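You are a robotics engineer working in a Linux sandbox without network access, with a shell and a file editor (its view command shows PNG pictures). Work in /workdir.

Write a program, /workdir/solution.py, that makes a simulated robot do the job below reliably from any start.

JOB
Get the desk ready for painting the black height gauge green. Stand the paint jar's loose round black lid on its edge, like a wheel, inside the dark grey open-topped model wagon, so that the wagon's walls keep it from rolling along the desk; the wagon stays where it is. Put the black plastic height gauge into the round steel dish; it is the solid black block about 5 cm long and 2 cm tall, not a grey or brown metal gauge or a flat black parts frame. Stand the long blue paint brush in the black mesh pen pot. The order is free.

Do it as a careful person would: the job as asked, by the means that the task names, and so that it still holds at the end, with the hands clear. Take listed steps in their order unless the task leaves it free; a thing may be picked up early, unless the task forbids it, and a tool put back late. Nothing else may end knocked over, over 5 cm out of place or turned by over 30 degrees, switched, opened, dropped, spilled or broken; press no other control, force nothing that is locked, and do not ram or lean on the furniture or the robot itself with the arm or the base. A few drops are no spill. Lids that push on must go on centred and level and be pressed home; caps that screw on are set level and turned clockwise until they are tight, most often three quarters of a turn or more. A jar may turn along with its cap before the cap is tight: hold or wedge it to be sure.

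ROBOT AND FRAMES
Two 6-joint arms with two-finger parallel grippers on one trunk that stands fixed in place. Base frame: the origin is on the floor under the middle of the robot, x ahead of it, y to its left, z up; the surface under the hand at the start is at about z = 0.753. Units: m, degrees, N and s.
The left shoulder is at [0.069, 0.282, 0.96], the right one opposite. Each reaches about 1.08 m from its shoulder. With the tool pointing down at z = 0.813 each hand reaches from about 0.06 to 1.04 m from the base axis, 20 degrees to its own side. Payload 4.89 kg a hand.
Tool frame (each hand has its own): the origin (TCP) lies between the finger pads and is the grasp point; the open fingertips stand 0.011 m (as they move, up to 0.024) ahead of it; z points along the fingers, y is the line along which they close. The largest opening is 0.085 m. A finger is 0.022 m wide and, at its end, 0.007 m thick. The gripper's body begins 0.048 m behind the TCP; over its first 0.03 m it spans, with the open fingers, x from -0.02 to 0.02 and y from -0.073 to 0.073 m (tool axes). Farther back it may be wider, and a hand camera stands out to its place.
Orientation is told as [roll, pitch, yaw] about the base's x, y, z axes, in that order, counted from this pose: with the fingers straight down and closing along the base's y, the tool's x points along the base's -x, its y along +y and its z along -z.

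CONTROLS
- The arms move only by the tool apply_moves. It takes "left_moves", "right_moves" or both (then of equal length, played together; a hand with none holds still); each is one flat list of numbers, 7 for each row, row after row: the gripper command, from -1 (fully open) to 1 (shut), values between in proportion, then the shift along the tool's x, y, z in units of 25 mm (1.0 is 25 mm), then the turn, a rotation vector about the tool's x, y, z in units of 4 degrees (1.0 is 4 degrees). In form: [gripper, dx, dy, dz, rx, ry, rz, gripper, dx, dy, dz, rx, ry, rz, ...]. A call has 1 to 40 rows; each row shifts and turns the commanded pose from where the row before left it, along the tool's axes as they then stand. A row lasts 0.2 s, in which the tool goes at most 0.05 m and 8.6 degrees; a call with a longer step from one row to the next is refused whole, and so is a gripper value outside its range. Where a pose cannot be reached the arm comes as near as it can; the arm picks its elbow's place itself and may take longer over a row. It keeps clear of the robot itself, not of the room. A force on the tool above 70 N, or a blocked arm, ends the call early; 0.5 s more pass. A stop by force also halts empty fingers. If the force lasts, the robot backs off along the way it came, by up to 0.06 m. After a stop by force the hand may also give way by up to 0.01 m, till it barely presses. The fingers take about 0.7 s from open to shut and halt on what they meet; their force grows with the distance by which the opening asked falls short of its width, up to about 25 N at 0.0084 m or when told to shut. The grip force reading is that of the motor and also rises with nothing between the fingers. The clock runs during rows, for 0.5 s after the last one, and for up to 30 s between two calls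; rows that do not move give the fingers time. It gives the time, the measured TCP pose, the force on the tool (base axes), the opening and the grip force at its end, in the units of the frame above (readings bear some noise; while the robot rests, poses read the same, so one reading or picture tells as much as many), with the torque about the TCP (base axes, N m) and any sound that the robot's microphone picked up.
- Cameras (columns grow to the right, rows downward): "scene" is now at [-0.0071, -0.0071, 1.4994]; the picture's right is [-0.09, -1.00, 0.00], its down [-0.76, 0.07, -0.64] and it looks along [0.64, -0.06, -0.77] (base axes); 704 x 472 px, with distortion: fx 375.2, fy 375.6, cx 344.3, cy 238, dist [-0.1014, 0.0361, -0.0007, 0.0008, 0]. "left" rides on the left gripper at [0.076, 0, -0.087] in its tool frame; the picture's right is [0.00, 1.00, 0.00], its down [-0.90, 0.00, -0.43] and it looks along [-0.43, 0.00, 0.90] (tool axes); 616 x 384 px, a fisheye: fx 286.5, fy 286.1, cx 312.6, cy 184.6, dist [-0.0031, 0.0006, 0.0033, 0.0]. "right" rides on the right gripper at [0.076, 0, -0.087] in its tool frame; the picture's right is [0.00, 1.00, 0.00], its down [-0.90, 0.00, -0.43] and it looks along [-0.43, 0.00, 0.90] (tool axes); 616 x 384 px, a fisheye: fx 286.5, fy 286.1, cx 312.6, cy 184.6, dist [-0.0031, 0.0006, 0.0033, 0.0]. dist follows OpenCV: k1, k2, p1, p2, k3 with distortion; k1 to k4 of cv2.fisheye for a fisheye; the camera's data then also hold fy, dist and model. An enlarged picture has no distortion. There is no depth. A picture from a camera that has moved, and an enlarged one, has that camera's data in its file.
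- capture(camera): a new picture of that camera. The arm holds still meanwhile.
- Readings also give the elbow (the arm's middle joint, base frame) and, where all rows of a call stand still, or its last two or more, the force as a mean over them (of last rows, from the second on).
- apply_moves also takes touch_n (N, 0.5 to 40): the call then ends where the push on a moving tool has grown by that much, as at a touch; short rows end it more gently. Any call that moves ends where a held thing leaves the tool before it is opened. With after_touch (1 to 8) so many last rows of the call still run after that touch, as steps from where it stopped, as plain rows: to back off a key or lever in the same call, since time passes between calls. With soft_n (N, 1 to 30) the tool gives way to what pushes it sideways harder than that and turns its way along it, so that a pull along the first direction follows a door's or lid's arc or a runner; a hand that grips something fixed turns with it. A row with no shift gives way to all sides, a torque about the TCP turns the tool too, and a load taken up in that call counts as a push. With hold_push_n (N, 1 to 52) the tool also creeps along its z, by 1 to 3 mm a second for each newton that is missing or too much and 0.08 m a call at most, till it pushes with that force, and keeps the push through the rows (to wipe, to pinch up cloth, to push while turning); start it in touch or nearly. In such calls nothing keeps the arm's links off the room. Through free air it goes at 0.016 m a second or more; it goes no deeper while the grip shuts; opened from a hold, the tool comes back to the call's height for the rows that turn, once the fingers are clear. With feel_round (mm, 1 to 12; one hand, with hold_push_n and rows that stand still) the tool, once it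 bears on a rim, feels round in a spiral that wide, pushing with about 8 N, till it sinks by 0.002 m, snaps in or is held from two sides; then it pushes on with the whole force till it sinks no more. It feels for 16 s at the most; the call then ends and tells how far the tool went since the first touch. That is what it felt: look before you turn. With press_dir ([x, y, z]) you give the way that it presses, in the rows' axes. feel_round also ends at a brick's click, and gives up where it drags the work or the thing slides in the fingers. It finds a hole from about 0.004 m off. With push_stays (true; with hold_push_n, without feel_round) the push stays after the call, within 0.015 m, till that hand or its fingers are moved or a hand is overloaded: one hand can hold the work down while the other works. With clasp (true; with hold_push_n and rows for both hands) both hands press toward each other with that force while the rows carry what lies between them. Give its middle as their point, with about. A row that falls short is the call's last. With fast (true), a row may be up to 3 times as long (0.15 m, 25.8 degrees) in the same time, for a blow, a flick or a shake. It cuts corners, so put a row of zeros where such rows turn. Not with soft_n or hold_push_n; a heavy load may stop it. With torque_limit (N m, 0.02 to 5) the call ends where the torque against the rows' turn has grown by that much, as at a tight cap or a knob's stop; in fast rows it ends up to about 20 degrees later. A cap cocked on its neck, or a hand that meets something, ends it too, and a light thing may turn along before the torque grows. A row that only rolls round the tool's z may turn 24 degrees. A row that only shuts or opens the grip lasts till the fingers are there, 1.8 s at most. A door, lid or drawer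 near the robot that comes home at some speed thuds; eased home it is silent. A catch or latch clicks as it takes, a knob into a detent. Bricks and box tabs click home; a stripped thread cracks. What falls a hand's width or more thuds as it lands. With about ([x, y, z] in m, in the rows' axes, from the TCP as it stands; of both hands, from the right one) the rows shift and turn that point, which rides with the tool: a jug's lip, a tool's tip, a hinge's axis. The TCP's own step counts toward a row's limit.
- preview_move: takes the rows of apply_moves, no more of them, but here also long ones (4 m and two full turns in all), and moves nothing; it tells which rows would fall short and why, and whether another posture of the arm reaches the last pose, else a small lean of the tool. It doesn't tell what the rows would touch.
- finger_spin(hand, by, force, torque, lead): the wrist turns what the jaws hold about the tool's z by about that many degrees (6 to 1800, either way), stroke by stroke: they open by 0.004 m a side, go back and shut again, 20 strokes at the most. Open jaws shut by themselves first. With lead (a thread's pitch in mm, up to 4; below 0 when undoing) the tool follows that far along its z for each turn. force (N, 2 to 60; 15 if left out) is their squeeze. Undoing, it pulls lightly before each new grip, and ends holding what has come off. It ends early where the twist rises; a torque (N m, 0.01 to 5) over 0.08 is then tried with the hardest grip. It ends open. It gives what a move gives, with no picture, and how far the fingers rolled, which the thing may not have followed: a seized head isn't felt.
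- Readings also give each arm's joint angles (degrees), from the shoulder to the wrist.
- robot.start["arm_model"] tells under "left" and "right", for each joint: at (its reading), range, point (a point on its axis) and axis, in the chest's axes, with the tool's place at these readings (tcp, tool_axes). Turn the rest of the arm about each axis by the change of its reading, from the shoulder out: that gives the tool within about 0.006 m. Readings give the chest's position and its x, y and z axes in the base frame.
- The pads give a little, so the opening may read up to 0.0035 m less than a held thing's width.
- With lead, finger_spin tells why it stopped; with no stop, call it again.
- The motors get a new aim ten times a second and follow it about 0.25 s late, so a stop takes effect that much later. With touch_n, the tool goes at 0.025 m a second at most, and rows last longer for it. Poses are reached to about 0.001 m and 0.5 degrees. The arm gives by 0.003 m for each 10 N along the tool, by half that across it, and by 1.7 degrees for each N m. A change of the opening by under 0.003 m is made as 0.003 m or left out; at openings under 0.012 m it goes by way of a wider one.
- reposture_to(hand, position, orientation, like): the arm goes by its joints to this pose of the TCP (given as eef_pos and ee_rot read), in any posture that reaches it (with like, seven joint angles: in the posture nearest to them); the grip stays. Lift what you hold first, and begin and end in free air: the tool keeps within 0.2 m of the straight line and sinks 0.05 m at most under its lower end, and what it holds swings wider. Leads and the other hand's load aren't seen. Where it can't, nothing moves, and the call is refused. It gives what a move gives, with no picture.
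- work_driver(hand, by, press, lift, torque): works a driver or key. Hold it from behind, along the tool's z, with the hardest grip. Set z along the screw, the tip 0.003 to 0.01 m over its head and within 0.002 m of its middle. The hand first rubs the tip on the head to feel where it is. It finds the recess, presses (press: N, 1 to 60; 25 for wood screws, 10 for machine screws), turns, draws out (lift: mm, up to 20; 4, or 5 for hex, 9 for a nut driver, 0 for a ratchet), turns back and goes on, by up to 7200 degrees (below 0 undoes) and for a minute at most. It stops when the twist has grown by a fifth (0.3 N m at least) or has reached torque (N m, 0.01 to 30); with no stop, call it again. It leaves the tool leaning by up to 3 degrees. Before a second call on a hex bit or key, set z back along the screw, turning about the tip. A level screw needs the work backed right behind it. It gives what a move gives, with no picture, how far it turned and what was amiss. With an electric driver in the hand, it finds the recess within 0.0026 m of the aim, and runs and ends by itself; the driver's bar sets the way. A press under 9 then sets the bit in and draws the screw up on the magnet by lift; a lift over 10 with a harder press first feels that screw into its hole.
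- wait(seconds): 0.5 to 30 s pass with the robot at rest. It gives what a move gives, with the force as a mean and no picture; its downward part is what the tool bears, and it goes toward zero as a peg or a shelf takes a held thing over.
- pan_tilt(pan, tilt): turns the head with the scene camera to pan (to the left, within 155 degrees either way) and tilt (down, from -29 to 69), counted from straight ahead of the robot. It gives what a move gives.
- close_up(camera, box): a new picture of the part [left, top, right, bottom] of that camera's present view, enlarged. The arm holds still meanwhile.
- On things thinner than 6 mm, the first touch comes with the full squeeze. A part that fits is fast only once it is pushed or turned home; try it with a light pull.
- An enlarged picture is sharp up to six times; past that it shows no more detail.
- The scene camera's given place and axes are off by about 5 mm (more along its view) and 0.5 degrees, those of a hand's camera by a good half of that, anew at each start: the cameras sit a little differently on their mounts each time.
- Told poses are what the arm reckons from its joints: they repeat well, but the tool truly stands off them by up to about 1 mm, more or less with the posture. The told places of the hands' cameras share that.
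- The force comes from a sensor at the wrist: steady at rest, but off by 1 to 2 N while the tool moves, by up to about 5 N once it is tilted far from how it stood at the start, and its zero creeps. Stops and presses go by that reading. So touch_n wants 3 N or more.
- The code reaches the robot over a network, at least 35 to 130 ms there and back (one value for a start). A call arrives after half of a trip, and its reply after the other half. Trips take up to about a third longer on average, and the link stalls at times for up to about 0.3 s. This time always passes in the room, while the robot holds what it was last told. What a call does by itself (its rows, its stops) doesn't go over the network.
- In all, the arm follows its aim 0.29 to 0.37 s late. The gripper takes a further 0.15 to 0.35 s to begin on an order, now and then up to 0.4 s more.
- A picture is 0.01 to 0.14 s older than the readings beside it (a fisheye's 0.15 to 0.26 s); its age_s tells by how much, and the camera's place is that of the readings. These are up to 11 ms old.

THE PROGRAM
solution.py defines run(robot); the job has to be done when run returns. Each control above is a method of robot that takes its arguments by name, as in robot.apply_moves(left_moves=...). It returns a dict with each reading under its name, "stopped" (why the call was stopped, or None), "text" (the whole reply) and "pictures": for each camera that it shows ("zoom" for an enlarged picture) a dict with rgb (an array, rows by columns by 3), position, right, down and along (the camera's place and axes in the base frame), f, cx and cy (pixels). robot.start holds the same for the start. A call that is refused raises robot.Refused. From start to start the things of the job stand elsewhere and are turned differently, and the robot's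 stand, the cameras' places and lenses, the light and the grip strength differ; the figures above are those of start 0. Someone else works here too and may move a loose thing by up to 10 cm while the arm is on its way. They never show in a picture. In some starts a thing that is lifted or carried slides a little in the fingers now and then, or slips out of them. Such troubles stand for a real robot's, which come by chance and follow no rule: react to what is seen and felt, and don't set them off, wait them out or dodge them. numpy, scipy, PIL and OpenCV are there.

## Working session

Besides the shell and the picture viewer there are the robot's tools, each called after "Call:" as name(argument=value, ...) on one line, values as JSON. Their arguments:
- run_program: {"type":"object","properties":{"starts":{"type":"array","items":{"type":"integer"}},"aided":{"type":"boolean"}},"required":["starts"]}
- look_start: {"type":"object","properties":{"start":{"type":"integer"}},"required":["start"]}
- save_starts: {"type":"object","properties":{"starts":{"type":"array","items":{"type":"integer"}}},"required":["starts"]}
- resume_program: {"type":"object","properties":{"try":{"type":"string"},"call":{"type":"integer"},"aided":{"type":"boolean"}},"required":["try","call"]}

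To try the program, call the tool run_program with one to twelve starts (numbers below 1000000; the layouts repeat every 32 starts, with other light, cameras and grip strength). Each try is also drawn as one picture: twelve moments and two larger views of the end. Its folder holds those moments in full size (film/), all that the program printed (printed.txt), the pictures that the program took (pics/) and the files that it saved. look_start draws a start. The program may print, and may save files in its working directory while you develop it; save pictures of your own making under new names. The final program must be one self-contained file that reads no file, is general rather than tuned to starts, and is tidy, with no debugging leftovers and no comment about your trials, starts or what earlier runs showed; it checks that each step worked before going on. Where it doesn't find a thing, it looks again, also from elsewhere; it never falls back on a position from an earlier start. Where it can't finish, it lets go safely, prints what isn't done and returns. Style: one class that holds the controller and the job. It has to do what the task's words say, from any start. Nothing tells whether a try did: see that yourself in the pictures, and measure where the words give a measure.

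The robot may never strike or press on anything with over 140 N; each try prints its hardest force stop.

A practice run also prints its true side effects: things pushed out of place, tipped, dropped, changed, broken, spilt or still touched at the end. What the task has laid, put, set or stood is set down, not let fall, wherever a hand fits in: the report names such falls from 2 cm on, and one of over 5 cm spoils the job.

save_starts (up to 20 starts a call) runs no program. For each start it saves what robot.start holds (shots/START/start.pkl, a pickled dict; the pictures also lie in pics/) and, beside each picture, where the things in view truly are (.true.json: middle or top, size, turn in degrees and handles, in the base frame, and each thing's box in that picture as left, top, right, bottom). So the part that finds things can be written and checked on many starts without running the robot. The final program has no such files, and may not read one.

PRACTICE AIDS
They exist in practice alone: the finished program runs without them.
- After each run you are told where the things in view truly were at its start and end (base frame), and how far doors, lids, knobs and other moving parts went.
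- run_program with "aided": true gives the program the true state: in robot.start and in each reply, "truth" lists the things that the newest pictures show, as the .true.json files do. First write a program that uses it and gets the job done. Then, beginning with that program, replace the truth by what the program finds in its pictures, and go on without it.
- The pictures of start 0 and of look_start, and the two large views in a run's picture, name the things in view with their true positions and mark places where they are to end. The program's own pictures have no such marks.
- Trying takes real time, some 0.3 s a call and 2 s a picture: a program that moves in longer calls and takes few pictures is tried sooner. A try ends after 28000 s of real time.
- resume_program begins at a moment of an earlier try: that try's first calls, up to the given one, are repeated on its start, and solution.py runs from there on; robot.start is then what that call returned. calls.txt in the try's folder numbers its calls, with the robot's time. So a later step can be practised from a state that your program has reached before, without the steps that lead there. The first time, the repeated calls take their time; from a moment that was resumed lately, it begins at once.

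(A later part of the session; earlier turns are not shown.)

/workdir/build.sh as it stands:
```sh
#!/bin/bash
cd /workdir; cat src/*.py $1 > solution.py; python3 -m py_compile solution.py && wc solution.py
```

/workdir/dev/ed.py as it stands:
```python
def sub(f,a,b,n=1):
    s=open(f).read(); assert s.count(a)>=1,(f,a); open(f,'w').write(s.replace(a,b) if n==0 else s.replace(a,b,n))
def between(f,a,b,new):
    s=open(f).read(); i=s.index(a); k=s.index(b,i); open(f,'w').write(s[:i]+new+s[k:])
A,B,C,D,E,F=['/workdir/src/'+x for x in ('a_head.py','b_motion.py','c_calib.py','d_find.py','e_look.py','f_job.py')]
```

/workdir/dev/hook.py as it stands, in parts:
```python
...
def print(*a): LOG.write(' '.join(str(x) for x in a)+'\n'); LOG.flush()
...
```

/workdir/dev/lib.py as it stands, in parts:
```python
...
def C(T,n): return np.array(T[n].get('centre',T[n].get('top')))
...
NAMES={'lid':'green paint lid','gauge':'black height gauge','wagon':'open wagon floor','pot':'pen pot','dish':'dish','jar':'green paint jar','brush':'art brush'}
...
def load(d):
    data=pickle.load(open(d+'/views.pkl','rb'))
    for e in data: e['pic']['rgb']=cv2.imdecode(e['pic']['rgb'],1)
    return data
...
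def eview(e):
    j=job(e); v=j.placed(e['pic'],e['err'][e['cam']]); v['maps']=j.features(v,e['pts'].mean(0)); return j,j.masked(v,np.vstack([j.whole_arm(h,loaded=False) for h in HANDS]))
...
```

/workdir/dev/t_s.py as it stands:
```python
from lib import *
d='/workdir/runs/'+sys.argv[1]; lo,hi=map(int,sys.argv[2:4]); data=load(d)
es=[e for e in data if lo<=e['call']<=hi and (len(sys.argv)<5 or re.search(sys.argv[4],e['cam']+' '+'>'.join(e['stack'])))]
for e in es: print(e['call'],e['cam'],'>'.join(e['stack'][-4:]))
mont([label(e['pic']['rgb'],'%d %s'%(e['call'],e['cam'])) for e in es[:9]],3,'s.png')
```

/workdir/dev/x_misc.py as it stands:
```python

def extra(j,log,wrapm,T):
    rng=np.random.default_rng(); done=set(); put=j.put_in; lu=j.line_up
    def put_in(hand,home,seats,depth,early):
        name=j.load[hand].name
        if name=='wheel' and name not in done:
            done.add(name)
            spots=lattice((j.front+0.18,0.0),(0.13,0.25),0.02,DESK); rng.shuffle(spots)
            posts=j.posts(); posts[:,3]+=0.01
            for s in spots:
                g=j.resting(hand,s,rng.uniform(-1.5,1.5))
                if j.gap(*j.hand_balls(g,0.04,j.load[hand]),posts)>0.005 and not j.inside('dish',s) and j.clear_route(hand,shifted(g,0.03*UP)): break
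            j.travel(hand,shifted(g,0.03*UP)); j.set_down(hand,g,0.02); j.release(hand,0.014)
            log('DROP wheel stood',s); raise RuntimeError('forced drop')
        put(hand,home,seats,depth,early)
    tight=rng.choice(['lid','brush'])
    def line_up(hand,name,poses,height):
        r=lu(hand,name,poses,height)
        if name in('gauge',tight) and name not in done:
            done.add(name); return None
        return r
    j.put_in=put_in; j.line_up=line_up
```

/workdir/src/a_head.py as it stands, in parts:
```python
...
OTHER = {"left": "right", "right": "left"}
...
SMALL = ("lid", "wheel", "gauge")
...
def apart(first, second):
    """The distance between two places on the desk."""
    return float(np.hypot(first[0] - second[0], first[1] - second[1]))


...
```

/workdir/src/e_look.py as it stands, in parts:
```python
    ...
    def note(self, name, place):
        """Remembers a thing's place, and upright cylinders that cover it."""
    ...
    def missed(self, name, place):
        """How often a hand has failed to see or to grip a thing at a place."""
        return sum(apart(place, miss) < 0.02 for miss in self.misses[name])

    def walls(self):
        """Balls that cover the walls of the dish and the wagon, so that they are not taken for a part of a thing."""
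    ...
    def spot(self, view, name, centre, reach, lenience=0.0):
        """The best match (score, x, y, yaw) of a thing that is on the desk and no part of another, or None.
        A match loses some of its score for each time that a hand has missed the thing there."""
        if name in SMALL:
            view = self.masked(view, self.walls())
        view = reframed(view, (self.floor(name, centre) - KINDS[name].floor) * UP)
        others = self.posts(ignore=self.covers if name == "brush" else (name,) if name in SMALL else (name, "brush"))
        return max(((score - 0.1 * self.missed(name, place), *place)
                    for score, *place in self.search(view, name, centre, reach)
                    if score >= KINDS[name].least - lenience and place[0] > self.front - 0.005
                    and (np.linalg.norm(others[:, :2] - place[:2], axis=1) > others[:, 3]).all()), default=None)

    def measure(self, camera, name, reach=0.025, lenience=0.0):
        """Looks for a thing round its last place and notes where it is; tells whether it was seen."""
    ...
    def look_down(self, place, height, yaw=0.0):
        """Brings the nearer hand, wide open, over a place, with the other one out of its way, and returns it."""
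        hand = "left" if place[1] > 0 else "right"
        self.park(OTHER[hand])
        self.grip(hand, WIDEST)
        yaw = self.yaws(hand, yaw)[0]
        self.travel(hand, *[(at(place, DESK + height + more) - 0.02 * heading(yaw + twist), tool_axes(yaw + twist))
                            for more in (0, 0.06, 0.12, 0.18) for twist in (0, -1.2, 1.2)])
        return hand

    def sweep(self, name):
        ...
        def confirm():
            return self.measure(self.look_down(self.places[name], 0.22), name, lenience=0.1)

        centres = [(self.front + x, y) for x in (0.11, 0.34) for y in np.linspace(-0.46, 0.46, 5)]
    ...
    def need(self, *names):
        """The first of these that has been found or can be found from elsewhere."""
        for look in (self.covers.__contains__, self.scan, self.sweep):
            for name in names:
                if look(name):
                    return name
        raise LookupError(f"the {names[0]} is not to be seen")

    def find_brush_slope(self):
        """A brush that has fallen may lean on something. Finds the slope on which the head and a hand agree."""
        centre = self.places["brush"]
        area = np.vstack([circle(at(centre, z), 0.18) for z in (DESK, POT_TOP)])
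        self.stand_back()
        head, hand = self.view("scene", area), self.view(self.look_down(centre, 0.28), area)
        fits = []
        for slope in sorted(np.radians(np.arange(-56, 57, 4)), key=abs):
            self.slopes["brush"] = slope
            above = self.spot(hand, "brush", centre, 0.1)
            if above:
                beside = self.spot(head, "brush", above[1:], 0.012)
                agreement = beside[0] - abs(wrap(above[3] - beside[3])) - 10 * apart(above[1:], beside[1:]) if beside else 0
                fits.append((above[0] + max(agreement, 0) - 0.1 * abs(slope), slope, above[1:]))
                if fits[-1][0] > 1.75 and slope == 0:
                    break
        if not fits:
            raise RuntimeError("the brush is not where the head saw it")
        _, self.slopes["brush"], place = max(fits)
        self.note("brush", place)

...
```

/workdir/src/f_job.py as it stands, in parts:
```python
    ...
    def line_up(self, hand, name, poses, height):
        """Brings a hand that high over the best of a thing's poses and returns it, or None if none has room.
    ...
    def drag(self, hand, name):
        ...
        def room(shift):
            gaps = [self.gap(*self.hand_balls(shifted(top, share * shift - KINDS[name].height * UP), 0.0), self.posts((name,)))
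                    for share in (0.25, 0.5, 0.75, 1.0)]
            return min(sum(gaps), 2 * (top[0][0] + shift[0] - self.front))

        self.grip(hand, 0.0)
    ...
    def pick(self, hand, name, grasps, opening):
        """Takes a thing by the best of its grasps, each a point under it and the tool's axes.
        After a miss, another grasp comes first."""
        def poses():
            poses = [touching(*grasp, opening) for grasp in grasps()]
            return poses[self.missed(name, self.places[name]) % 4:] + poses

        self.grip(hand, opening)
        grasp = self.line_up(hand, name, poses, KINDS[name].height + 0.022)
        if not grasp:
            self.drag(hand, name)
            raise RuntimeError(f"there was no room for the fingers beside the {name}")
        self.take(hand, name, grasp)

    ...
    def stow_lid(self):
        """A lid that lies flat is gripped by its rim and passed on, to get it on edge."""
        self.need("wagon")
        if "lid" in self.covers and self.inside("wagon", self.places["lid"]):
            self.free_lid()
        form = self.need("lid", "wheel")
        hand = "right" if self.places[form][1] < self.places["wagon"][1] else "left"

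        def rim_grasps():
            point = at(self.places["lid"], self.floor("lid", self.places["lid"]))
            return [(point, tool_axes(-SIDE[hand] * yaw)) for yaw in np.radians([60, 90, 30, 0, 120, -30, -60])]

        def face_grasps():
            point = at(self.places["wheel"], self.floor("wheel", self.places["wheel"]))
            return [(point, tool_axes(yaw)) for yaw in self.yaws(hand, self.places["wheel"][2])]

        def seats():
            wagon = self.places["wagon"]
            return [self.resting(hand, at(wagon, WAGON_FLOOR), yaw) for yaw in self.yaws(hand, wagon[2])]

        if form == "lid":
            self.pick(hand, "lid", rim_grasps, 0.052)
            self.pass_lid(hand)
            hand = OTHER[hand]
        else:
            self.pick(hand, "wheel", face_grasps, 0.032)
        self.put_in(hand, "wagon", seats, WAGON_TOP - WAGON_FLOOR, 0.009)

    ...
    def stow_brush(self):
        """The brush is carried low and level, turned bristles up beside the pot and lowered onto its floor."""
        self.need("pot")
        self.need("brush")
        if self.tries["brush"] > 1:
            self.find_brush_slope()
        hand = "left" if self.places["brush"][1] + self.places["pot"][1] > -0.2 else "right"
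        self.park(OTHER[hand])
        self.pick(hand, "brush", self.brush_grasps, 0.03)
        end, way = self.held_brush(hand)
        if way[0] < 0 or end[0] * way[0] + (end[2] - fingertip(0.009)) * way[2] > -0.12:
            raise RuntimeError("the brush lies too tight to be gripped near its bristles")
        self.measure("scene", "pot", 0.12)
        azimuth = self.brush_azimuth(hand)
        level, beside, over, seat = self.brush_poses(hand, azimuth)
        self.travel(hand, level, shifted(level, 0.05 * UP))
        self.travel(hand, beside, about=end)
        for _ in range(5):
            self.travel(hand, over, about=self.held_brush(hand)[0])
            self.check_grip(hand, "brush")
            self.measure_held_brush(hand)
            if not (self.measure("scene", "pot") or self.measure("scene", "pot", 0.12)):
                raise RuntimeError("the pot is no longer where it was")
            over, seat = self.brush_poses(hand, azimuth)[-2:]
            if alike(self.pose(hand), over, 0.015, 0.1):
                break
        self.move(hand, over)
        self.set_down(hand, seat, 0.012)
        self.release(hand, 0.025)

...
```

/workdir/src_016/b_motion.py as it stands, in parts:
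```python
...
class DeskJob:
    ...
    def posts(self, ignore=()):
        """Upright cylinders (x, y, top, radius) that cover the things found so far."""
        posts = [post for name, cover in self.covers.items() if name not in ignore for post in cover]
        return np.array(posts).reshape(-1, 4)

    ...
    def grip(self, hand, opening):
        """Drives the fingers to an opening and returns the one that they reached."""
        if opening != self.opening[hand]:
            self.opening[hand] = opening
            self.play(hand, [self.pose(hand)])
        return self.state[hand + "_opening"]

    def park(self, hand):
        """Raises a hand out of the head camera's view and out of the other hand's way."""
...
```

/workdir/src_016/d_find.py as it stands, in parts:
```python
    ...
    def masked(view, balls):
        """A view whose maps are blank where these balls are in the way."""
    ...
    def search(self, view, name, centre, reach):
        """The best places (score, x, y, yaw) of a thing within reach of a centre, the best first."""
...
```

```bash
cd /workdir && sed -n 15,70p runs/017_start48/log.txt | cut -c1-170; sed -n '/check brush 1 True/,$p' runs/017_start37/log.txt | cut -c1-150; python3 dev/t_s.py 017_start42 300 345
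```

```text
[77 100s] feel right short 8.2 [0.4909 0.1799 0.7927]
[79 104s] released right
[79 104s] DROP wheel stood [0.49 0.18 0.75]
Setback: forced drop.
[89 111s] see scene jar 0.74 (0.387 -0.263 0) err +0.4 -1.0 +0
[90 111s] see scene lid 0.83 (0.496 0.178 0) err +5.3 +0.2 +0
[91 111s] see scene brush 0.98 (0.439 0.305 139) err +0.5 -2.1 -1
[93 111s] see scene gauge 0.93 (0.777 -0.271 49) err -2.2 +1.9 +2
[100 124s] see right wagon 0.89 (0.583 -0.169 134) err +1.7 -1.6 +0
[100 124s] see right wagon 0.92 (0.583 -0.169 134) err +1.7 -2.0 +0
[100 124s] check lid 2 False [0.491, 0.178, 0.766] 90
[104 130s] see left lid None 
Setback: the lid is not where the head saw it.
[107 135s] released left
[116 139s] see scene jar 0.74 (0.387 -0.263 0) err +0.4 -1.0 +0
[117 139s] see scene lid 0.73 (0.496 0.178 0) err +5.2 +0.0 +0
[118 139s] see scene brush 0.98 (0.439 0.305 139) err +0.5 -1.5 -1
[120 139s] see scene gauge 0.94 (0.777 -0.271 48) err -1.7 +2.1 +1
[126 150s] see right wagon 0.89 (0.583 -0.169 134) err +1.8 -1.6 +0
[126 150s] see right wagon 0.90 (0.583 -0.169 134) err +1.8 -2.0 -0
[126 150s] check lid 2 False [0.491, 0.178, 0.766] 90
[130 156s] see left lid None 
Setback: the lid is not where the head saw it.
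[133 161s] released left
[142 165s] see scene jar 0.74 (0.387 -0.263 0) err +0.4 -1.0 +0
[143 165s] see scene lid 0.63 (0.496 0.178 0) err +5.5 +0.0 +0
[144 165s] see scene brush 0.98 (0.439 0.304 139) err +1.0 -2.7 -1
[146 165s] see scene gauge 0.94 (0.777 -0.271 47) err -1.9 +2.2 +0
[152 176s] see right wagon 0.89 (0.583 -0.168 134) err +1.6 -1.4 +0
[152 176s] see right wagon 0.90 (0.583 -0.169 134) err +1.6 -1.8 -0
[152 176s] check lid 2 False [0.491, 0.178, 0.766] 90
[156 181s] see left lid None 
Setback: the lid is not where the head saw it.
[159 187s] released left
[168 190s] see scene jar 0.74 (0.387 -0.263 0) err +0.4 -1.0 +0
[169 190s] see scene lid 0.54 (0.496 0.178 0) err +5.4 +0.3 +0
[170 190s] see scene brush 0.98 (0.439 0.305 139) err +0.5 -1.5 -1
[172 190s] see scene gauge 0.94 (0.778 -0.271 48) err -1.5 +2.0 +1
[178 202s] see right wagon 0.89 (0.583 -0.169 134) err +1.6 -1.5 +0
[178 202s] see right wagon 0.91 (0.583 -0.169 134) err +2.0 -1.9 -0
[178 202s] check lid 2 False [0.491, 0.178, 0.766] 90
[182 207s] see left lid None 
Setback: the lid is not where the head saw it.
[185 212s] released left
[194 216s] see scene jar 0.74 (0.387 -0.263 0) err +0.4 -1.0 +0
[195 216s] see scene lid 0.43 (0.496 0.178 0) err +5.4 +0.1 +0
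[196 216s] see scene brush 0.98 (0.439 0.305 139) err +0.5 -1.5 -1
[198 216s] see scene gauge 0.93 (0.776 -0.271 50) err -2.5 +2.0 +3
[204 227s] see right wagon 0.89 (0.583 -0.169 134) err +1.9 -1.7 +0
[204 227s] see right wagon 0.91 (0.583 -0.169 134) err +1.5 -1.5 -0
[204 227s] check lid 2 False [0.491, 0.178, 0.766] 90
[208 232s] see left lid None 
Setback: the lid is not where the head saw it.
[211 238s] released left
[220 241s] see scene jar 0.74 (0.387 -0.263 0) err +0.4 -1.0 +0
[221 241s] see scene lid 0.32 (0.496 0.178 0) err +5.3 +0.1 +0
[295 378s] check brush 1 True [0.579, 0.242, 0.846] 53
[296 378s] check lid 1 False [0.452, 0.253, 0.781] 90
[302 387s] see left wagon None 
[302 387s] see left wagon None 
[302 387s] check lid 2 False [0.452, 0.253, 0.781] 90
[303 387s] see scene gauge 0.88 (0.460 -0.315 76) err -7.1 +1.4 +1
[303 387s] check gauge 1 True [0.467, -0.316, 0.774] 0
[304 387s] check brush 1 True [0.579, 0.242, 0.846] 53
[307 387s] see scene jar 0.93 (0.594 0.061 0) err -5.0 -0.6 +0
[315 397s] see left wagon 0.93 (0.450 0.251 40) err -1.3 -0.4 +0
[315 397s] see left wagon 0.87 (0.452 0.252 40) err +1.1 +1.1 +0
[315 397s] check lid 2 True [0.452, 0.253, 0.781] 90
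[316 397s] check lid 1 False [0.452, 0.253, 0.781] 90
[321 405s] see left wagon None 
[321 405s] see left wagon None 
[321 405s] check lid 2 False [0.452, 0.253, 0.781] 90
[322 405s] see scene gauge 0.88 (0.460 -0.315 76) err -7.1 +1.4 +1
[322 405s] check gauge 1 True [0.467, -0.316, 0.774] 0
[323 405s] check brush 1 True [0.579, 0.242, 0.846] 53
Not done: the lid is not in the wagon.
[323 405s] end cpu 41 [([0.452, 0.253, 0.781], 90), ([0.467, -0.316, 0.774], 0), ([0.579, 0.242, 0.846], 53)]
300 scene hunt>look>tile>view
301 scene hunt>look>tile>view
302 scene hunt><lambda>>measure>view
303 scene hunt><lambda>>measure>view
304 scene hunt>look>tile>view
305 scene hunt>look>tile>view
306 scene hunt>look>tile>view
307 scene hunt>look>tile>view
308 scene hunt>look>tile>view
309 scene hunt>look>tile>view
310 scene hunt>look>tile>view
311 scene hunt>look>tile>view
312 scene hunt>look>tile>view
313 scene hunt>look>tile>view
314 scene hunt><lambda>>measure>view
315 scene hunt><lambda>>measure>view
316 scene persist>stow>is_stowed>view
320 right persist>stow>is_stowed>view
323 scene stow>stow_gauge>bare_bearings>view
324 scene hunt>look>tile>view
325 scene hunt>look>tile>view
326 scene hunt>look>tile>view
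327 scene hunt>look>tile>view
328 scene hunt>look>tile>view
329 scene hunt>look>tile>view
330 scene hunt>look>tile>view
331 scene hunt>look>tile>view
332 scene hunt>look>tile>view
333 scene hunt><lambda>>measure>view
334 scene hunt><lambda>>measure>view
337 right sweep>hunt>look>view
340 right sweep>hunt>look>view
343 right sweep>hunt>look>view
```

View /workdir/view/s.png

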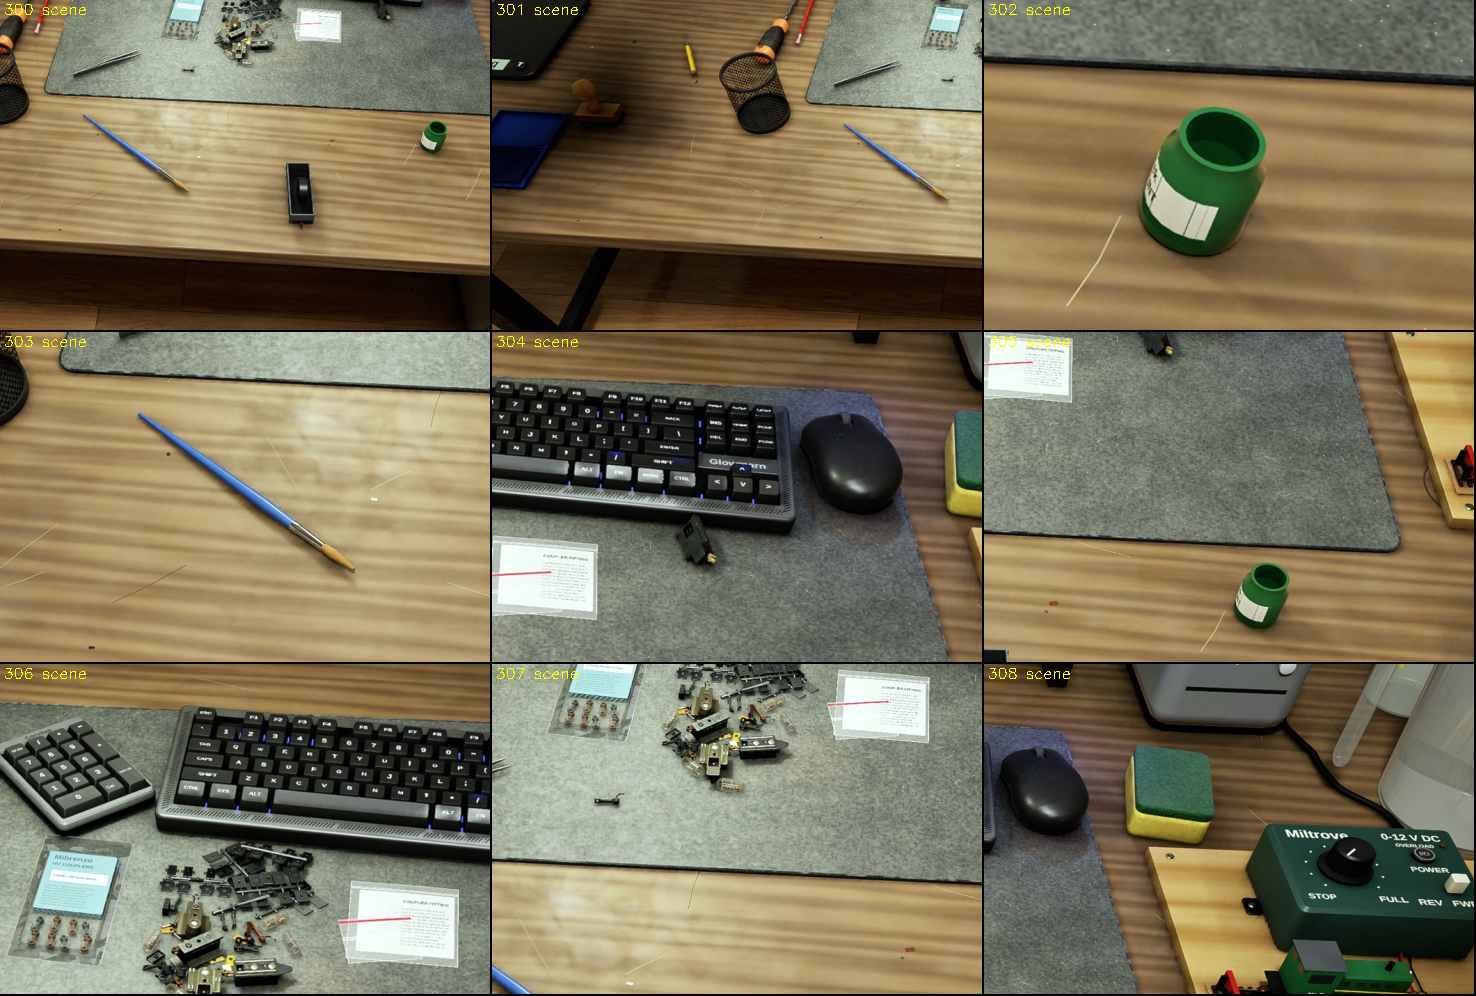

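```bash
cd /workdir && python3 - <<'E'
exec(open('/workdir/dev/ed.py').read())
sub(E,'''        others = self.posts(ignore=self.covers if name == "brush" else (name,) if name in SMALL else (name, "brush"))
''','''        others = self.posts(self.covers if name == "brush" else (name,) if name in SMALL else (name, "brush", *SMALL))
''')
sub(E,'''            return self.measure(self.look_down(self.places[name], 0.22), name, lenience=0.1)
''','''            return self.measure(self.look_down(self.places[name], 0.1 if name in SMALL else 0.22), name, lenience=0.1)
''')
sub(E,'''    def find_brush_slope(self):''','''    def find_lid_form(self):
        """Tells whether the lid lies flat or stands as a wheel. After a miss, a hand looks for the other form."""
        form = self.need("lid", "wheel")
        other, place = "wheel" if form == "lid" else "lid", self.places[form]
        if self.missed(form, place) > self.missed(other, place):
            hand = self.look_down(place, 0.1)
            del self.covers[form]
            self.places[other] = place
            if self.measure(hand, other):
                return other
            self.note(form, place)
        return form

    def find_brush_slope(self):''')
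sub(F,'''        form = self.need("lid", "wheel")
''','''        form = self.find_lid_form()
''')
sub(F,'''        self.park(OTHER[hand])
        self.pick(hand, "brush"''','''        self.pick(hand, "brush"''')
sub(F,'''        self.grip(hand, opening)
        grasp = self.line_up(''','''        self.park(OTHER[hand])
        self.grip(hand, opening)
        grasp = self.line_up(''')
sub(F,'''            return min(sum(gaps), 2 * (top[0][0] + shift[0] - self.front))
''','''            end = top[0] + shift
            return min(sum(gaps), 2 * (end[0] - self.front)) - 0.05 * apart(end, (self.front + 0.2, 0.0))
''')
E
cat > dev/t_g.py <<'E'
from lib import *
d='/workdir/runs/017_start42'; data=load(d)
for e in data:
    if 300<=e['call']<=375 and ('tile' in e['stack'] or 'sweep' in e['stack']) and np.ptp(e['pts'][:,0])<0.5:
        j,v=eview(e); c=C(e['truth'],NAMES['gauge']); j.places={k:p for k,p in j.places.items()}
        ms=j.search(j.masked(v,j.walls()),'gauge',e['pts'].mean(0),0.17)
        print(e['call'],e['cam'],[('%.2f'%m[0],'T' if apart(m[1:],c)<0.012 else np.round(m[1:3],2).tolist()) for m in ms[:3]])
E
python3 dev/t_g.py
```

```text
304 scene [('0.57', [0.97, -0.37]), ('0.54', [0.97, -0.37]), ('0.47', [0.9, -0.23])]
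305 scene [('0.81', 'T'), ('0.69', [0.9, -0.23]), ('0.28', [0.92, -0.14])]
306 scene [('0.40', [0.83, -0.16]), ('0.38', [0.89, 0.05]), ('0.35', [1.08, 0.14])]
307 scene [('0.35', [0.9, -0.04]), ('0.31', [0.81, -0.02]), ('0.30', [0.85, 0.12])]
308 scene [('0.56', [0.97, -0.37]), ('0.50', [1.13, -0.49]), ('0.44', [1.13, -0.56])]
309 scene [('0.52', [0.76, -0.57]), ('0.52', [0.92, -0.61]), ('0.52', [0.76, -0.58])]
310 scene [('0.36', [0.37, -0.27]), ('0.36', [0.38, -0.27]), ('0.16', [0.35, -0.27])]
311 scene [('0.44', [0.56, 0.16]), ('0.40', [0.55, 0.15]), ('0.39', [0.57, 0.17])]
312 scene [('0.87', [0.33, -0.57]), ('0.77', [0.34, -0.57]), ('0.30', [0.56, -0.52])]
313 scene [('0.88', [0.83, 0.41]), ('0.77', [0.84, 0.41]), ('0.39', [1.08, 0.14])]
324 scene [('0.57', [0.97, -0.37]), ('0.52', [0.97, -0.37]), ('0.45', [0.9, -0.23])]
325 scene [('0.78', 'T'), ('0.76', 'T'), ('0.62', 'T')]
326 scene [('0.38', [0.83, -0.17]), ('0.36', [1.08, 0.14]), ('0.36', [0.9, 0.05])]
327 scene [('0.58', [0.97, -0.37]), ('0.51', [0.97, -0.37]), ('0.50', [1.13, -0.49])]
328 scene [('0.36', [0.9, -0.04]), ('0.32', [0.85, 0.12]), ('0.31', [0.81, -0.02])]
329 scene [('0.54', [0.76, -0.57]), ('0.54', [0.76, -0.58]), ('0.50', [0.76, -0.59])]
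330 scene [('0.36', [0.37, -0.28]), ('0.30', [0.38, -0.27]), ('0.14', [0.36, -0.27])]
331 scene [('0.41', [0.55, 0.15]), ('0.41', [0.56, 0.15]), ('0.41', [0.56, 0.16])]
332 scene [('0.88', [0.83, 0.41]), ('0.78', [0.84, 0.41]), ('0.38', [1.08, 0.14])]
337 right [('0.39', [0.9, -0.24]), ('0.31', [0.89, -0.24]), ('0.26', [0.61, -0.28])]
340 right [('0.55', [0.79, -0.52]), ('0.50', [0.78, -0.53]), ('0.48', [0.78, -0.5])]
343 right [('0.56', [0.8, -0.02]), ('0.55', [0.82, 0.03]), ('0.45', [0.57, 0.15])]
346 right [('0.66', [0.63, -0.29]), ('0.65', [0.64, -0.28]), ('0.48', [0.62, -0.29])]
349 right [('0.24', [0.59, -0.5]), ('0.21', [0.68, -0.39]), ('0.20', [0.35, -0.33])]
352 right [('0.54', [0.56, 0.15]), ('0.52', [0.56, 0.15]), ('0.47', [0.56, 0.14])]
358 left [('0.52', [0.75, 0.23]), ('0.51', [0.75, 0.23]), ('0.50', [0.75, 0.24])]
361 left [('0.84', [0.65, 0.35]), ('0.81', [0.64, 0.35]), ('0.76', [0.66, 0.35])]
364 left [('0.57', [0.69, 0.32]), ('0.54', [0.64, 0.41]), ('0.50', [0.65, 0.42])]
367 left [('0.31', [0.64, 0.42]), ('0.29', [0.65, 0.42]), ('0.26', [0.62, 0.39])]
372 right [('0.74', [0.69, -0.35]), ('0.73', [0.69, -0.34]), ('0.60', [0.7, -0.35])]
```

```bash
cd /workdir && for d in runs/0{08,09,10,11,12,13,14,15,16,17}_start*; do f=$(grep -o "front [0-9.]*" $d/log.txt | head -1); grep -E "~ truth.*line_up>travel.*(gauge|brush|lid)" $d/log.txt | sed "s|^|$(basename $d) $f|" | sed -E 's/ +~ truth [0-9]+ [a-z_>]+//' ; done | awk '{k=$1; if(seen[k]++<1) print}' | cut -c1-130; python3 - <<'E'
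import json,glob
for n in range(20):
    t=json.load(open(glob.glob(f'/workdir/shots/{n}/pics/*scene.true.json')[0]))
    t=t if isinstance(t,list) else t.get('things',t)
    d={x['name']:x for x in t}
    g=d['black height gauge']; l=d['green paint lid']
    print(n,'gauge rel to lid',round(g['centre'][0]-l['centre'][0],3),round(g['centre'][1]-l['centre'][1],3),end=' | ')
E
```

```text
008_start4 front 0.312 black height gauge [0.615, -0.205, 0.763] -> [0.624, -0.263, 0.763] 64.0 0
008_start6 front 0.356 black height gauge [0.686, -0.135, 0.763] -> [0.671, -0.183, 0.763] 149.0 0
009_start1 front 0.366 art brush [0.536, -0.012, 0.755] -> [0.493, -0.073, 0.755] 98.0 0
010_start11 front 0.424 black height gauge [0.794, -0.201, 0.763] -> [0.811, -0.289, 0.763] -162.0 0
010_start12 front 0.410 art brush [0.482, 0.466, 0.755] -> [0.571, 0.481, 0.755] -149.0 0
010_start14 front 0.380 black height gauge [0.662, 0.052, 0.763] -> [0.668, 0.146, 0.763] -18.0 0
010_start16 front 0.352 black height gauge [0.779, -0.273, 0.763] -> [0.752, -0.357, 0.763] -128.0 0
010_start19 front 0.360 art brush [0.432, 0.218, 0.755] -> [0.46, 0.174, 0.755] 54.0 18
012_start5 front 0.354 black height gauge [0.751, -0.212, 0.763] -> [0.752, -0.147, 0.763] 98.0 0
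012_start7 front 0.404 art brush [0.512, 0.13, 0.755] -> [0.542, 0.218, 0.755] -81.0 0
012_start8 front 0.364 black height gauge [0.691, -0.075, 0.763] -> [0.706, -0.146, 0.763] -24.0 0
013_start35 front 0.366 black height gauge [0.662, -0.202, 0.763] -> [0.701, -0.286, 0.763] 107.0 0
013_start41 front 0.354 art brush [0.444, 0.378, 0.755] -> [0.506, 0.339, 0.755] -2.0 0
014_start33 front 0.366 black height gauge [0.822, -0.244, 0.763] -> [0.726, -0.239, 0.763] -54.0 0
014_start41 front 0.354 black height gauge [0.741, -0.146, 0.763] -> [0.672, -0.19, 0.763] -27.0 0
015_start43 front 0.402 art brush [0.537, 0.279, 0.755] -> [0.505, 0.193, 0.755] -133.0 0
016_start37 front 0.372 green paint lid [-0.81, -1.103, 0.046] -> [0.175, -0.268, 0.016] -119.0 90
016_start40 front 0.364 green paint lid [0.422, -0.4, 1.185] -> [0.717, -0.089, 0.806] -24.0 90
016_start48 front 0.370 black height gauge [0.785, -0.27, 0.763] -> [0.688, -0.281, 0.763] -135.0 0
017_start37 front 0.372 black height gauge [0.772, -0.2, 0.763] -> [0.693, -0.22, 0.763] 109.0 0
017_start40 front 0.364 art brush [0.439, 0.448, 0.755] -> [0.461, 0.384, 0.754] -24.0 54
017_start46 front 0.358 art brush [0.477, 0.104, 0.755] -> [0.507, 0.19, 0.755] -85.0 0
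0 gauge rel to lid 0.338 -0.07 | 1 gauge rel to lid 0.44 -0.244 | 2 gauge rel to lid 0.419 -0.231 | 3 gauge rel to lid 0.28 -0.202 | 4 gauge rel to lid 0.283 -0.155 | 5 gauge rel to lid 0.39 -0.2 | 6 gauge rel to lid 0.304 -0.135 | 7 gauge rel to lid 0.342 -0.236 | 8 gauge rel to lid 0.309 -0.125 | 9 gauge rel to lid 0.359 -0.146 | 10 gauge rel to lid 0.443 -0.232 | 11 gauge rel to lid 0.362 -0.201 | 12 gauge rel to lid 0.299 -0.063 | 13 gauge rel to lid 0.282 -0.182 | 14 gauge rel to lid 0.28 0.002 | 15 gauge rel to lid 0.409 -0.179 | 16 gauge rel to lid 0.397 -0.223 | 17 gauge rel to lid 0.36 -0.246 | 18 gauge rel to lid 0.387 -0.202 | 19 gauge rel to lid 0.346 -0.237 | 
```

```bash
cd /workdir && sed -i "s/if name in('gauge',tight) and name not in done:/if name in() and name not in done:/" dev/x_misc.py && ./build.sh "dev/hook.py dev/x_misc.py"
```

```text
 1530  9774 85075 solution.py
```

Call:
run_program(starts=[48,34,39,45,47,51], aided=true)

```text
start 48: the program ran to its end; ended at 541 s after 467 calls; force stops 0; side effects: none; picture: runs/018_start48/film.png
truly, at the start (base frame, m): green paint lid middle [0.382, -0.05, 0.755], turned -90.0 degrees; open wagon floor top [0.581, -0.167, 0.765], turned -46.0 degrees; black height gauge middle [0.779, -0.273, 0.763], turned -133.0 degrees; dish top [0.492, -0.422, 0.764], turned -132.0 degrees; art brush middle [0.438, 0.307, 0.755], turned 140.0 degrees; pen pot middle [0.602, 0.271, 0.801], turned -87.0 degrees; tweezers middle [0.703, 0.184, 0.757], turned -58.0 degrees; tweezers leg middle [0.705, 0.189, 0.757], turned to -0.0 degrees (shut 0.0, open 5.0); green paint jar middle [0.387, -0.262, 0.77], turned 22.0 degrees; open wagon middle [0.581, -0.167, 0.767], turned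 -46.0 degrees; sprue offcut middle [0.478, -0.42, 0.765], turned -97.0 degrees; steel parts dish middle [0.492, -0.422, 0.771], turned -132.0 degrees; scratched height gauge middle [0.745, -0.031, 0.759], turned 180.0 degrees; desk lamp head middle [0.966, 0.129, 1.17], turned to -0.0 degrees (shut -25.0, open 50.0); grey height gauge middle [0.786, -0.024, 0.76], turned -53.0 degrees; studded height gauge middle [0.766, -0.066, 0.759], turned -82.0 degrees
truly, at the end (base frame, m): green paint lid middle [0.432, 0.224, 0.766], turned -108.0 degrees; open wagon floor top [0.581, -0.167, 0.765], turned -46.0 degrees; black height gauge middle [0.493, -0.393, 0.774], turned -180.0 degrees; dish top [0.492, -0.422, 0.764], turned -132.0 degrees; art brush middle [0.602, 0.241, 0.848], turned -92.0 degrees; pen pot middle [0.602, 0.271, 0.801], turned -87.0 degrees; sprue offcut middle [0.478, -0.42, 0.765], turned -97.0 degrees; steel parts dish middle [0.492, -0.422, 0.771], turned -132.0 degrees
truly, parts that move: tweezers leg turns from 0 (shut) to 5 (open) degrees: -0 at the start, -0 to -0 on the way, -0 at the end; desk lamp head turns from -25 (shut) to 50 (open) degrees: -0 at the start, -0 to -0 on the way, -0 at the end; speed knob turns from 0 (shut) to 270 (open) degrees: 0 at the start, 0 to 0 on the way, 0 at the end; direction slider slides from 0 (shut) to 18 (open) mm: 18 at the start, 18 to 18 on the way, 18 at the end; number pad one key slides from 0 (shut) to 3 (open) mm: -0 at the start, -0 to -0 on the way, -0 at the end; ink pad lid turns from 0 (shut) to 178 (open) degrees: 178 at the start, 178 to 178 on the way, 178 at the end; scale tare button slides from 0 (shut) to 2 (open) mm: -0 at the start, -0 to -0 on the way, -0 at the end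; throttle power key slides from 0 (shut) to 2 (open) mm: -0 at the start, -0 to -0 on the way, -0 at the end

start 34: the program ran to its end; ended at 284 s after 226 calls; force stops 0; side effects: none; picture: runs/018_start34/film.png
truly, at the start (base frame, m): green paint lid middle [0.382, 0.0, 0.755], turned -90.0 degrees; open wagon floor top [0.483, 0.132, 0.765], turned -180.0 degrees; black height gauge middle [0.801, -0.231, 0.763], turned 116.0 degrees; dish top [0.504, -0.298, 0.764], turned -14.0 degrees; art brush middle [0.51, 0.446, 0.755], turned 8.0 degrees; pen pot middle [0.472, 0.253, 0.799], turned 9.0 degrees; steel parts dish middle [0.504, -0.298, 0.771], turned -14.0 degrees; open wagon middle [0.483, 0.132, 0.767], turned -180.0 degrees; green paint jar middle [0.438, -0.094, 0.77], turned -59.0 degrees; tweezers middle [0.703, 0.234, 0.757], turned -58.0 degrees; tweezers leg middle [0.705, 0.239, 0.757], turned to -0.0 degrees (shut 0.0, open 5.0)
truly, at the end (base frame, m): green paint lid middle [0.479, 0.133, 0.781], turned 0.0 degrees; open wagon floor top [0.483, 0.132, 0.765], turned -180.0 degrees; black height gauge middle [0.531, -0.283, 0.774], turned 120.0 degrees; dish top [0.504, -0.298, 0.764], turned -14.0 degrees; art brush middle [0.475, 0.223, 0.847], turned -86.0 degrees; pen pot middle [0.472, 0.253, 0.799], turned 9.0 degrees
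truly, parts that move: tweezers leg turns from 0 (shut) to 5 (open) degrees: -0 at the start, -0 to -0 on the way, -0 at the end; keyboard down arrow key slides from 0 (shut) to 4 (open) mm: -0 at the start, -0 to -0 on the way, -0 at the end; keyboard forward arrow key slides from 0 (shut) to 4 (open) mm: -0 at the start, -0 to -0 on the way, -0 at the end; keyboard back arrow key slides from 0 (shut) to 4 (open) mm: -0 at the start, -0 to -0 on the way, -0 at the end; keyboard second ctrl key slides from 0 (shut) to 4 (open) mm: -0 at the start, -0 to -0 on the way, -0 at the end; keyboard up arrow key slides from 0 (shut) to 4 (open) mm: -0 at the start, -0 to -0 on the way, -0 at the end; keyboard menu key slides from 0 (shut) to 4 (open) mm: -0 at the start, -0 to -0 on the way, -0 at the end; keyboard second shift key slides from 0 (shut) to 4 (open) mm: -0 at the start, -0 to -0 on the way, -0 at the end

start 39: the program ran to its end; ended at 485 s after 449 calls; force stops 0; side effects: none; picture: runs/018_start39/film.png
truly, at the start (base frame, m): green paint lid middle [0.432, 0.05, 0.755], turned -90.0 degrees; open wagon floor top [0.613, 0.12, 0.765], turned -172.0 degrees; black height gauge middle [0.774, -0.186, 0.763], turned 34.0 degrees; dish top [0.499, -0.392, 0.764], turned -55.0 degrees; art brush middle [0.512, 0.13, 0.755], turned -86.0 degrees; pen pot middle [0.625, 0.413, 0.799], turned -25.0 degrees; green paint jar middle [0.468, -0.143, 0.77], turned -43.0 degrees; steel parts dish middle [0.499, -0.392, 0.771], turned -55.0 degrees; sprue offcut middle [0.494, -0.406, 0.765], turned -20.0 degrees; open wagon middle [0.613, 0.12, 0.767], turned -172.0 degrees; model shunter middle [0.76, -0.485, 0.794], turned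 -90.0 degrees; tweezers middle [0.753, 0.284, 0.757], turned -58.0 degrees; tweezers leg middle [0.755, 0.289, 0.757], turned to -0.0 degrees (shut 0.0, open 5.0)
truly, at the end (base frame, m): green paint lid middle [0.466, -0.002, 0.766], turned -60.0 degrees; open wagon floor top [0.613, 0.12, 0.765], turned -172.0 degrees; black height gauge middle [0.471, -0.384, 0.774], turned 75.0 degrees; dish top [0.499, -0.392, 0.764], turned -55.0 degrees; art brush middle [0.627, 0.383, 0.847], turned -81.0 degrees; pen pot middle [0.625, 0.413, 0.799], turned -25.0 degrees; sprue offcut middle [0.494, -0.406, 0.765], turned -20.0 degrees; steel parts dish middle [0.499, -0.392, 0.771], turned -55.0 degrees
truly, parts that move: tweezers leg turns from 0 (shut) to 5 (open) degrees: -0 at the start, -0 to -0 on the way, -0 at the end; ink pad lid turns from 0 (shut) to 178 (open) degrees: 178 at the start, 178 to 178 on the way, 178 at the end; keyboard forward arrow key slides from 0 (shut) to 4 (open) mm: -0 at the start, -0 to -0 on the way, -0 at the end; keyboard down arrow key slides from 0 (shut) to 4 (open) mm: -0 at the start, -0 to -0 on the way, -0 at the end; keyboard back arrow key slides from 0 (shut) to 4 (open) mm: -0 at the start, -0 to -0 on the way, -0 at the end; keyboard second ctrl key slides from 0 (shut) to 4 (open) mm: -0 at the start, -0 to -0 on the way, -0 at the end; keyboard up arrow key slides from 0 (shut) to 4 (open) mm: -0 at the start, -0 to -0 on the way, -0 at the end; keyboard menu key slides from 0 (shut) to 4 (open) mm: -0 at the start, -0 to -0 on the way, -0 at the end

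start 45: the program ran to its end; ended at 322 s after 271 calls; force stops 0; side effects: none; picture: runs/018_start45/film.png
truly, at the start (base frame, m): green paint lid middle [0.382, 0.0, 0.755], turned -90.0 degrees; open wagon floor top [0.589, -0.095, 0.765], turned -116.0 degrees; black height gauge middle [0.664, -0.182, 0.763], turned -35.0 degrees; dish top [0.508, -0.286, 0.764], turned -84.0 degrees; art brush middle [0.545, 0.142, 0.755], turned -74.0 degrees; pen pot middle [0.475, 0.331, 0.799], turned -17.0 degrees; sprue offcut middle [0.519, -0.275, 0.765], turned -64.0 degrees; sprue offcut middle [0.497, -0.295, 0.765], turned -49.0 degrees; steel parts dish middle [0.508, -0.286, 0.771], turned -84.0 degrees; tweezers middle [0.703, 0.234, 0.757], turned -58.0 degrees; tweezers leg middle [0.705, 0.239, 0.757], turned to -0.0 degrees (shut 0.0, open 5.0); green paint jar middle [0.446, -0.124, 0.77], turned 138.0 degrees; open wagon middle [0.589, -0.095, 0.767], turned -116.0 degrees; scratched height gauge middle [0.745, 0.019, 0.759], turned 180.0 degrees; blister pack middle [0.843, 0.119, 0.756], turned -96.0 degrees; grey height gauge middle [0.786, 0.026, 0.76], turned -53.0 degrees
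truly, at the end (base frame, m): green paint lid middle [0.59, -0.096, 0.781], turned -114.0 degrees; open wagon floor top [0.589, -0.095, 0.765], turned -116.0 degrees; black height gauge middle [0.486, -0.264, 0.774], turned 45.0 degrees; dish top [0.508, -0.286, 0.764], turned -84.0 degrees; art brush middle [0.483, 0.302, 0.847], turned -77.0 degrees; pen pot middle [0.475, 0.331, 0.799], turned -17.0 degrees
truly, parts that move: tweezers leg turns from 0 (shut) to 5 (open) degrees: -0 at the start, -0 to -0 on the way, -0 at the end; open wagon axle turns from 0 (shut) to 360 (open) degrees: -0 at the start, -0 to 0.5 on the way, 0.5 at the end; open wagon axle turns from 0 (shut) to 360 (open) degrees: -0 at the start, -0 to 0.5 on the way, 0.5 at the end; keyboard second ctrl key slides from 0 (shut) to 4 (open) mm: -0 at the start, -0 to -0 on the way, -0 at the end; keyboard menu key slides from 0 (shut) to 4 (open) mm: -0 at the start, -0 to -0 on the way, -0 at the end; ink pad lid turns from 0 (shut) to 178 (open) degrees: 178 at the start, 178 to 178 on the way, 178 at the end

start 47: the program ran to its end; ended at 290 s after 245 calls; force stops 0; side effects: none; picture: runs/018_start47/film.png
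truly, at the start (base frame, m): green paint lid middle [0.382, 0.0, 0.755], turned -90.0 degrees; open wagon floor top [0.46, 0.005, 0.765], turned 54.0 degrees; black height gauge middle [0.791, -0.179, 0.763], turned 178.0 degrees; dish top [0.48, -0.501, 0.764], turned 133.0 degrees; art brush middle [0.615, 0.343, 0.755], turned -175.0 degrees; pen pot middle [0.57, 0.179, 0.799], turned -96.0 degrees; tweezers middle [0.703, 0.234, 0.757], turned -58.0 degrees; green paint jar middle [0.499, -0.315, 0.77], turned -174.0 degrees; tweezers leg middle [0.705, 0.239, 0.757], turned to -0.0 degrees (shut 0.0, open 5.0); open wagon middle [0.46, 0.005, 0.767], turned 54.0 degrees; sprue offcut middle [0.483, -0.487, 0.765], turned 168.0 degrees; desk lamp head middle [0.966, 0.179, 1.17], turned to -0.0 degrees (shut -25.0, open 50.0); steel parts dish middle [0.48, -0.501, 0.771], turned 133.0 degrees; sprue offcut middle [0.478, -0.517, 0.765], turned 153.0 degrees
truly, at the end (base frame, m): green paint lid middle [0.46, 0.005, 0.781], turned 54.0 degrees; open wagon floor top [0.461, 0.006, 0.765], turned 54.0 degrees; black height gauge middle [0.449, -0.5, 0.774], turned 90.0 degrees; dish top [0.48, -0.501, 0.764], turned 133.0 degrees; art brush middle [0.566, 0.149, 0.846], turned -95.0 degrees; pen pot middle [0.57, 0.179, 0.799], turned -96.0 degrees; sprue offcut middle [0.483, -0.487, 0.765], turned 168.0 degrees
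truly, parts that move: tweezers leg turns from 0 (shut) to 5 (open) degrees: -0 at the start, -0 to -0 on the way, -0 at the end; desk lamp head turns from -25 (shut) to 50 (open) degrees: -0 at the start, -0 to -0 on the way, -0 at the end; keyboard menu key slides from 0 (shut) to 4 (open) mm: -0 at the start, -0 to -0 on the way, -0 at the end; keyboard fn key slides from 0 (shut) to 4 (open) mm: -0 at the start, -0 to -0 on the way, -0 at the end; keyboard second ctrl key slides from 0 (shut) to 4 (open) mm: -0 at the start, -0 to -0 on the way, -0 at the end; keyboard second alt key slides from 0 (shut) to 4 (open) mm: -0 at the start, -0 to -0 on the way, -0 at the end; keyboard back arrow key slides from 0 (shut) to 4 (open) mm: -0 at the start, -0 to -0 on the way, -0 at the end; keyboard slash key slides from 0 (shut) to 4 (open) mm: -0 at the start, -0 to -0 on the way, -0 at the end

start 51: the program ran to its end; ended at 498 s after 408 calls; force stops 0; side effects: none; picture: runs/018_start51/film.png
truly, at the start (base frame, m): green paint lid middle [0.382, 0.0, 0.755], turned -90.0 degrees; open wagon floor top [0.584, 0.174, 0.765], turned -33.0 degrees; black height gauge middle [0.728, -0.237, 0.763], turned -146.0 degrees; dish top [0.457, -0.427, 0.764], turned -34.0 degrees; art brush middle [0.432, 0.218, 0.755], turned 58.0 degrees; pen pot middle [0.522, 0.499, 0.799], turned -31.0 degrees; green paint jar middle [0.51, -0.107, 0.77], turned -134.0 degrees; open wagon middle [0.584, 0.174, 0.767], turned -33.0 degrees; tweezers middle [0.703, 0.234, 0.757], turned -58.0 degrees; tweezers leg middle [0.705, 0.239, 0.757], turned to -0.0 degrees (shut 0.0, open 5.0)
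truly, at the end (base frame, m): green paint lid middle [0.654, -0.14, 0.769], turned -79.0 degrees; open wagon floor top [0.584, 0.174, 0.765], turned -33.0 degrees; black height gauge middle [0.491, -0.425, 0.774], turned -90.0 degrees; dish top [0.457, -0.427, 0.764], turned -34.0 degrees; art brush middle [0.529, 0.471, 0.847], turned -72.0 degrees; pen pot middle [0.522, 0.499, 0.799], turned -31.0 degrees; sprue offcut middle [0.457, -0.442, 0.765], turned 1.0 degrees; steel parts dish middle [0.457, -0.427, 0.771], turned -34.0 degrees
truly, parts that move: tweezers leg turns from 0 (shut) to 5 (open) degrees: -0 at the start, -0 to -0 on the way, -0 at the end; model shunter axle turns from 0 (shut) to 360 (open) degrees: 0 at the start, 0 to 0 on the way, 0 at the end; keyboard back arrow key slides from 0 (shut) to 4 (open) mm: -0 at the start, -0 to -0 on the way, -0 at the end; keyboard down arrow key slides from 0 (shut) to 4 (open) mm: -0 at the start, -0 to -0 on the way, -0 at the end; keyboard second ctrl key slides from 0 (shut) to 4 (open) mm: -0 at the start, -0 to -0 on the way, -0 at the end; keyboard forward arrow key slides from 0 (shut) to 4 (open) mm: -0 at the start, -0 to -0 on the way, -0 at the end; keyboard menu key slides from 0 (shut) to 4 (open) mm: -0 at the start, -0 to -0 on the way, -0 at the end; keyboard fn key slides from 0 (shut) to 4 (open) mm: -0 at the start, -0 to -0 on the way, -0 at the end
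```

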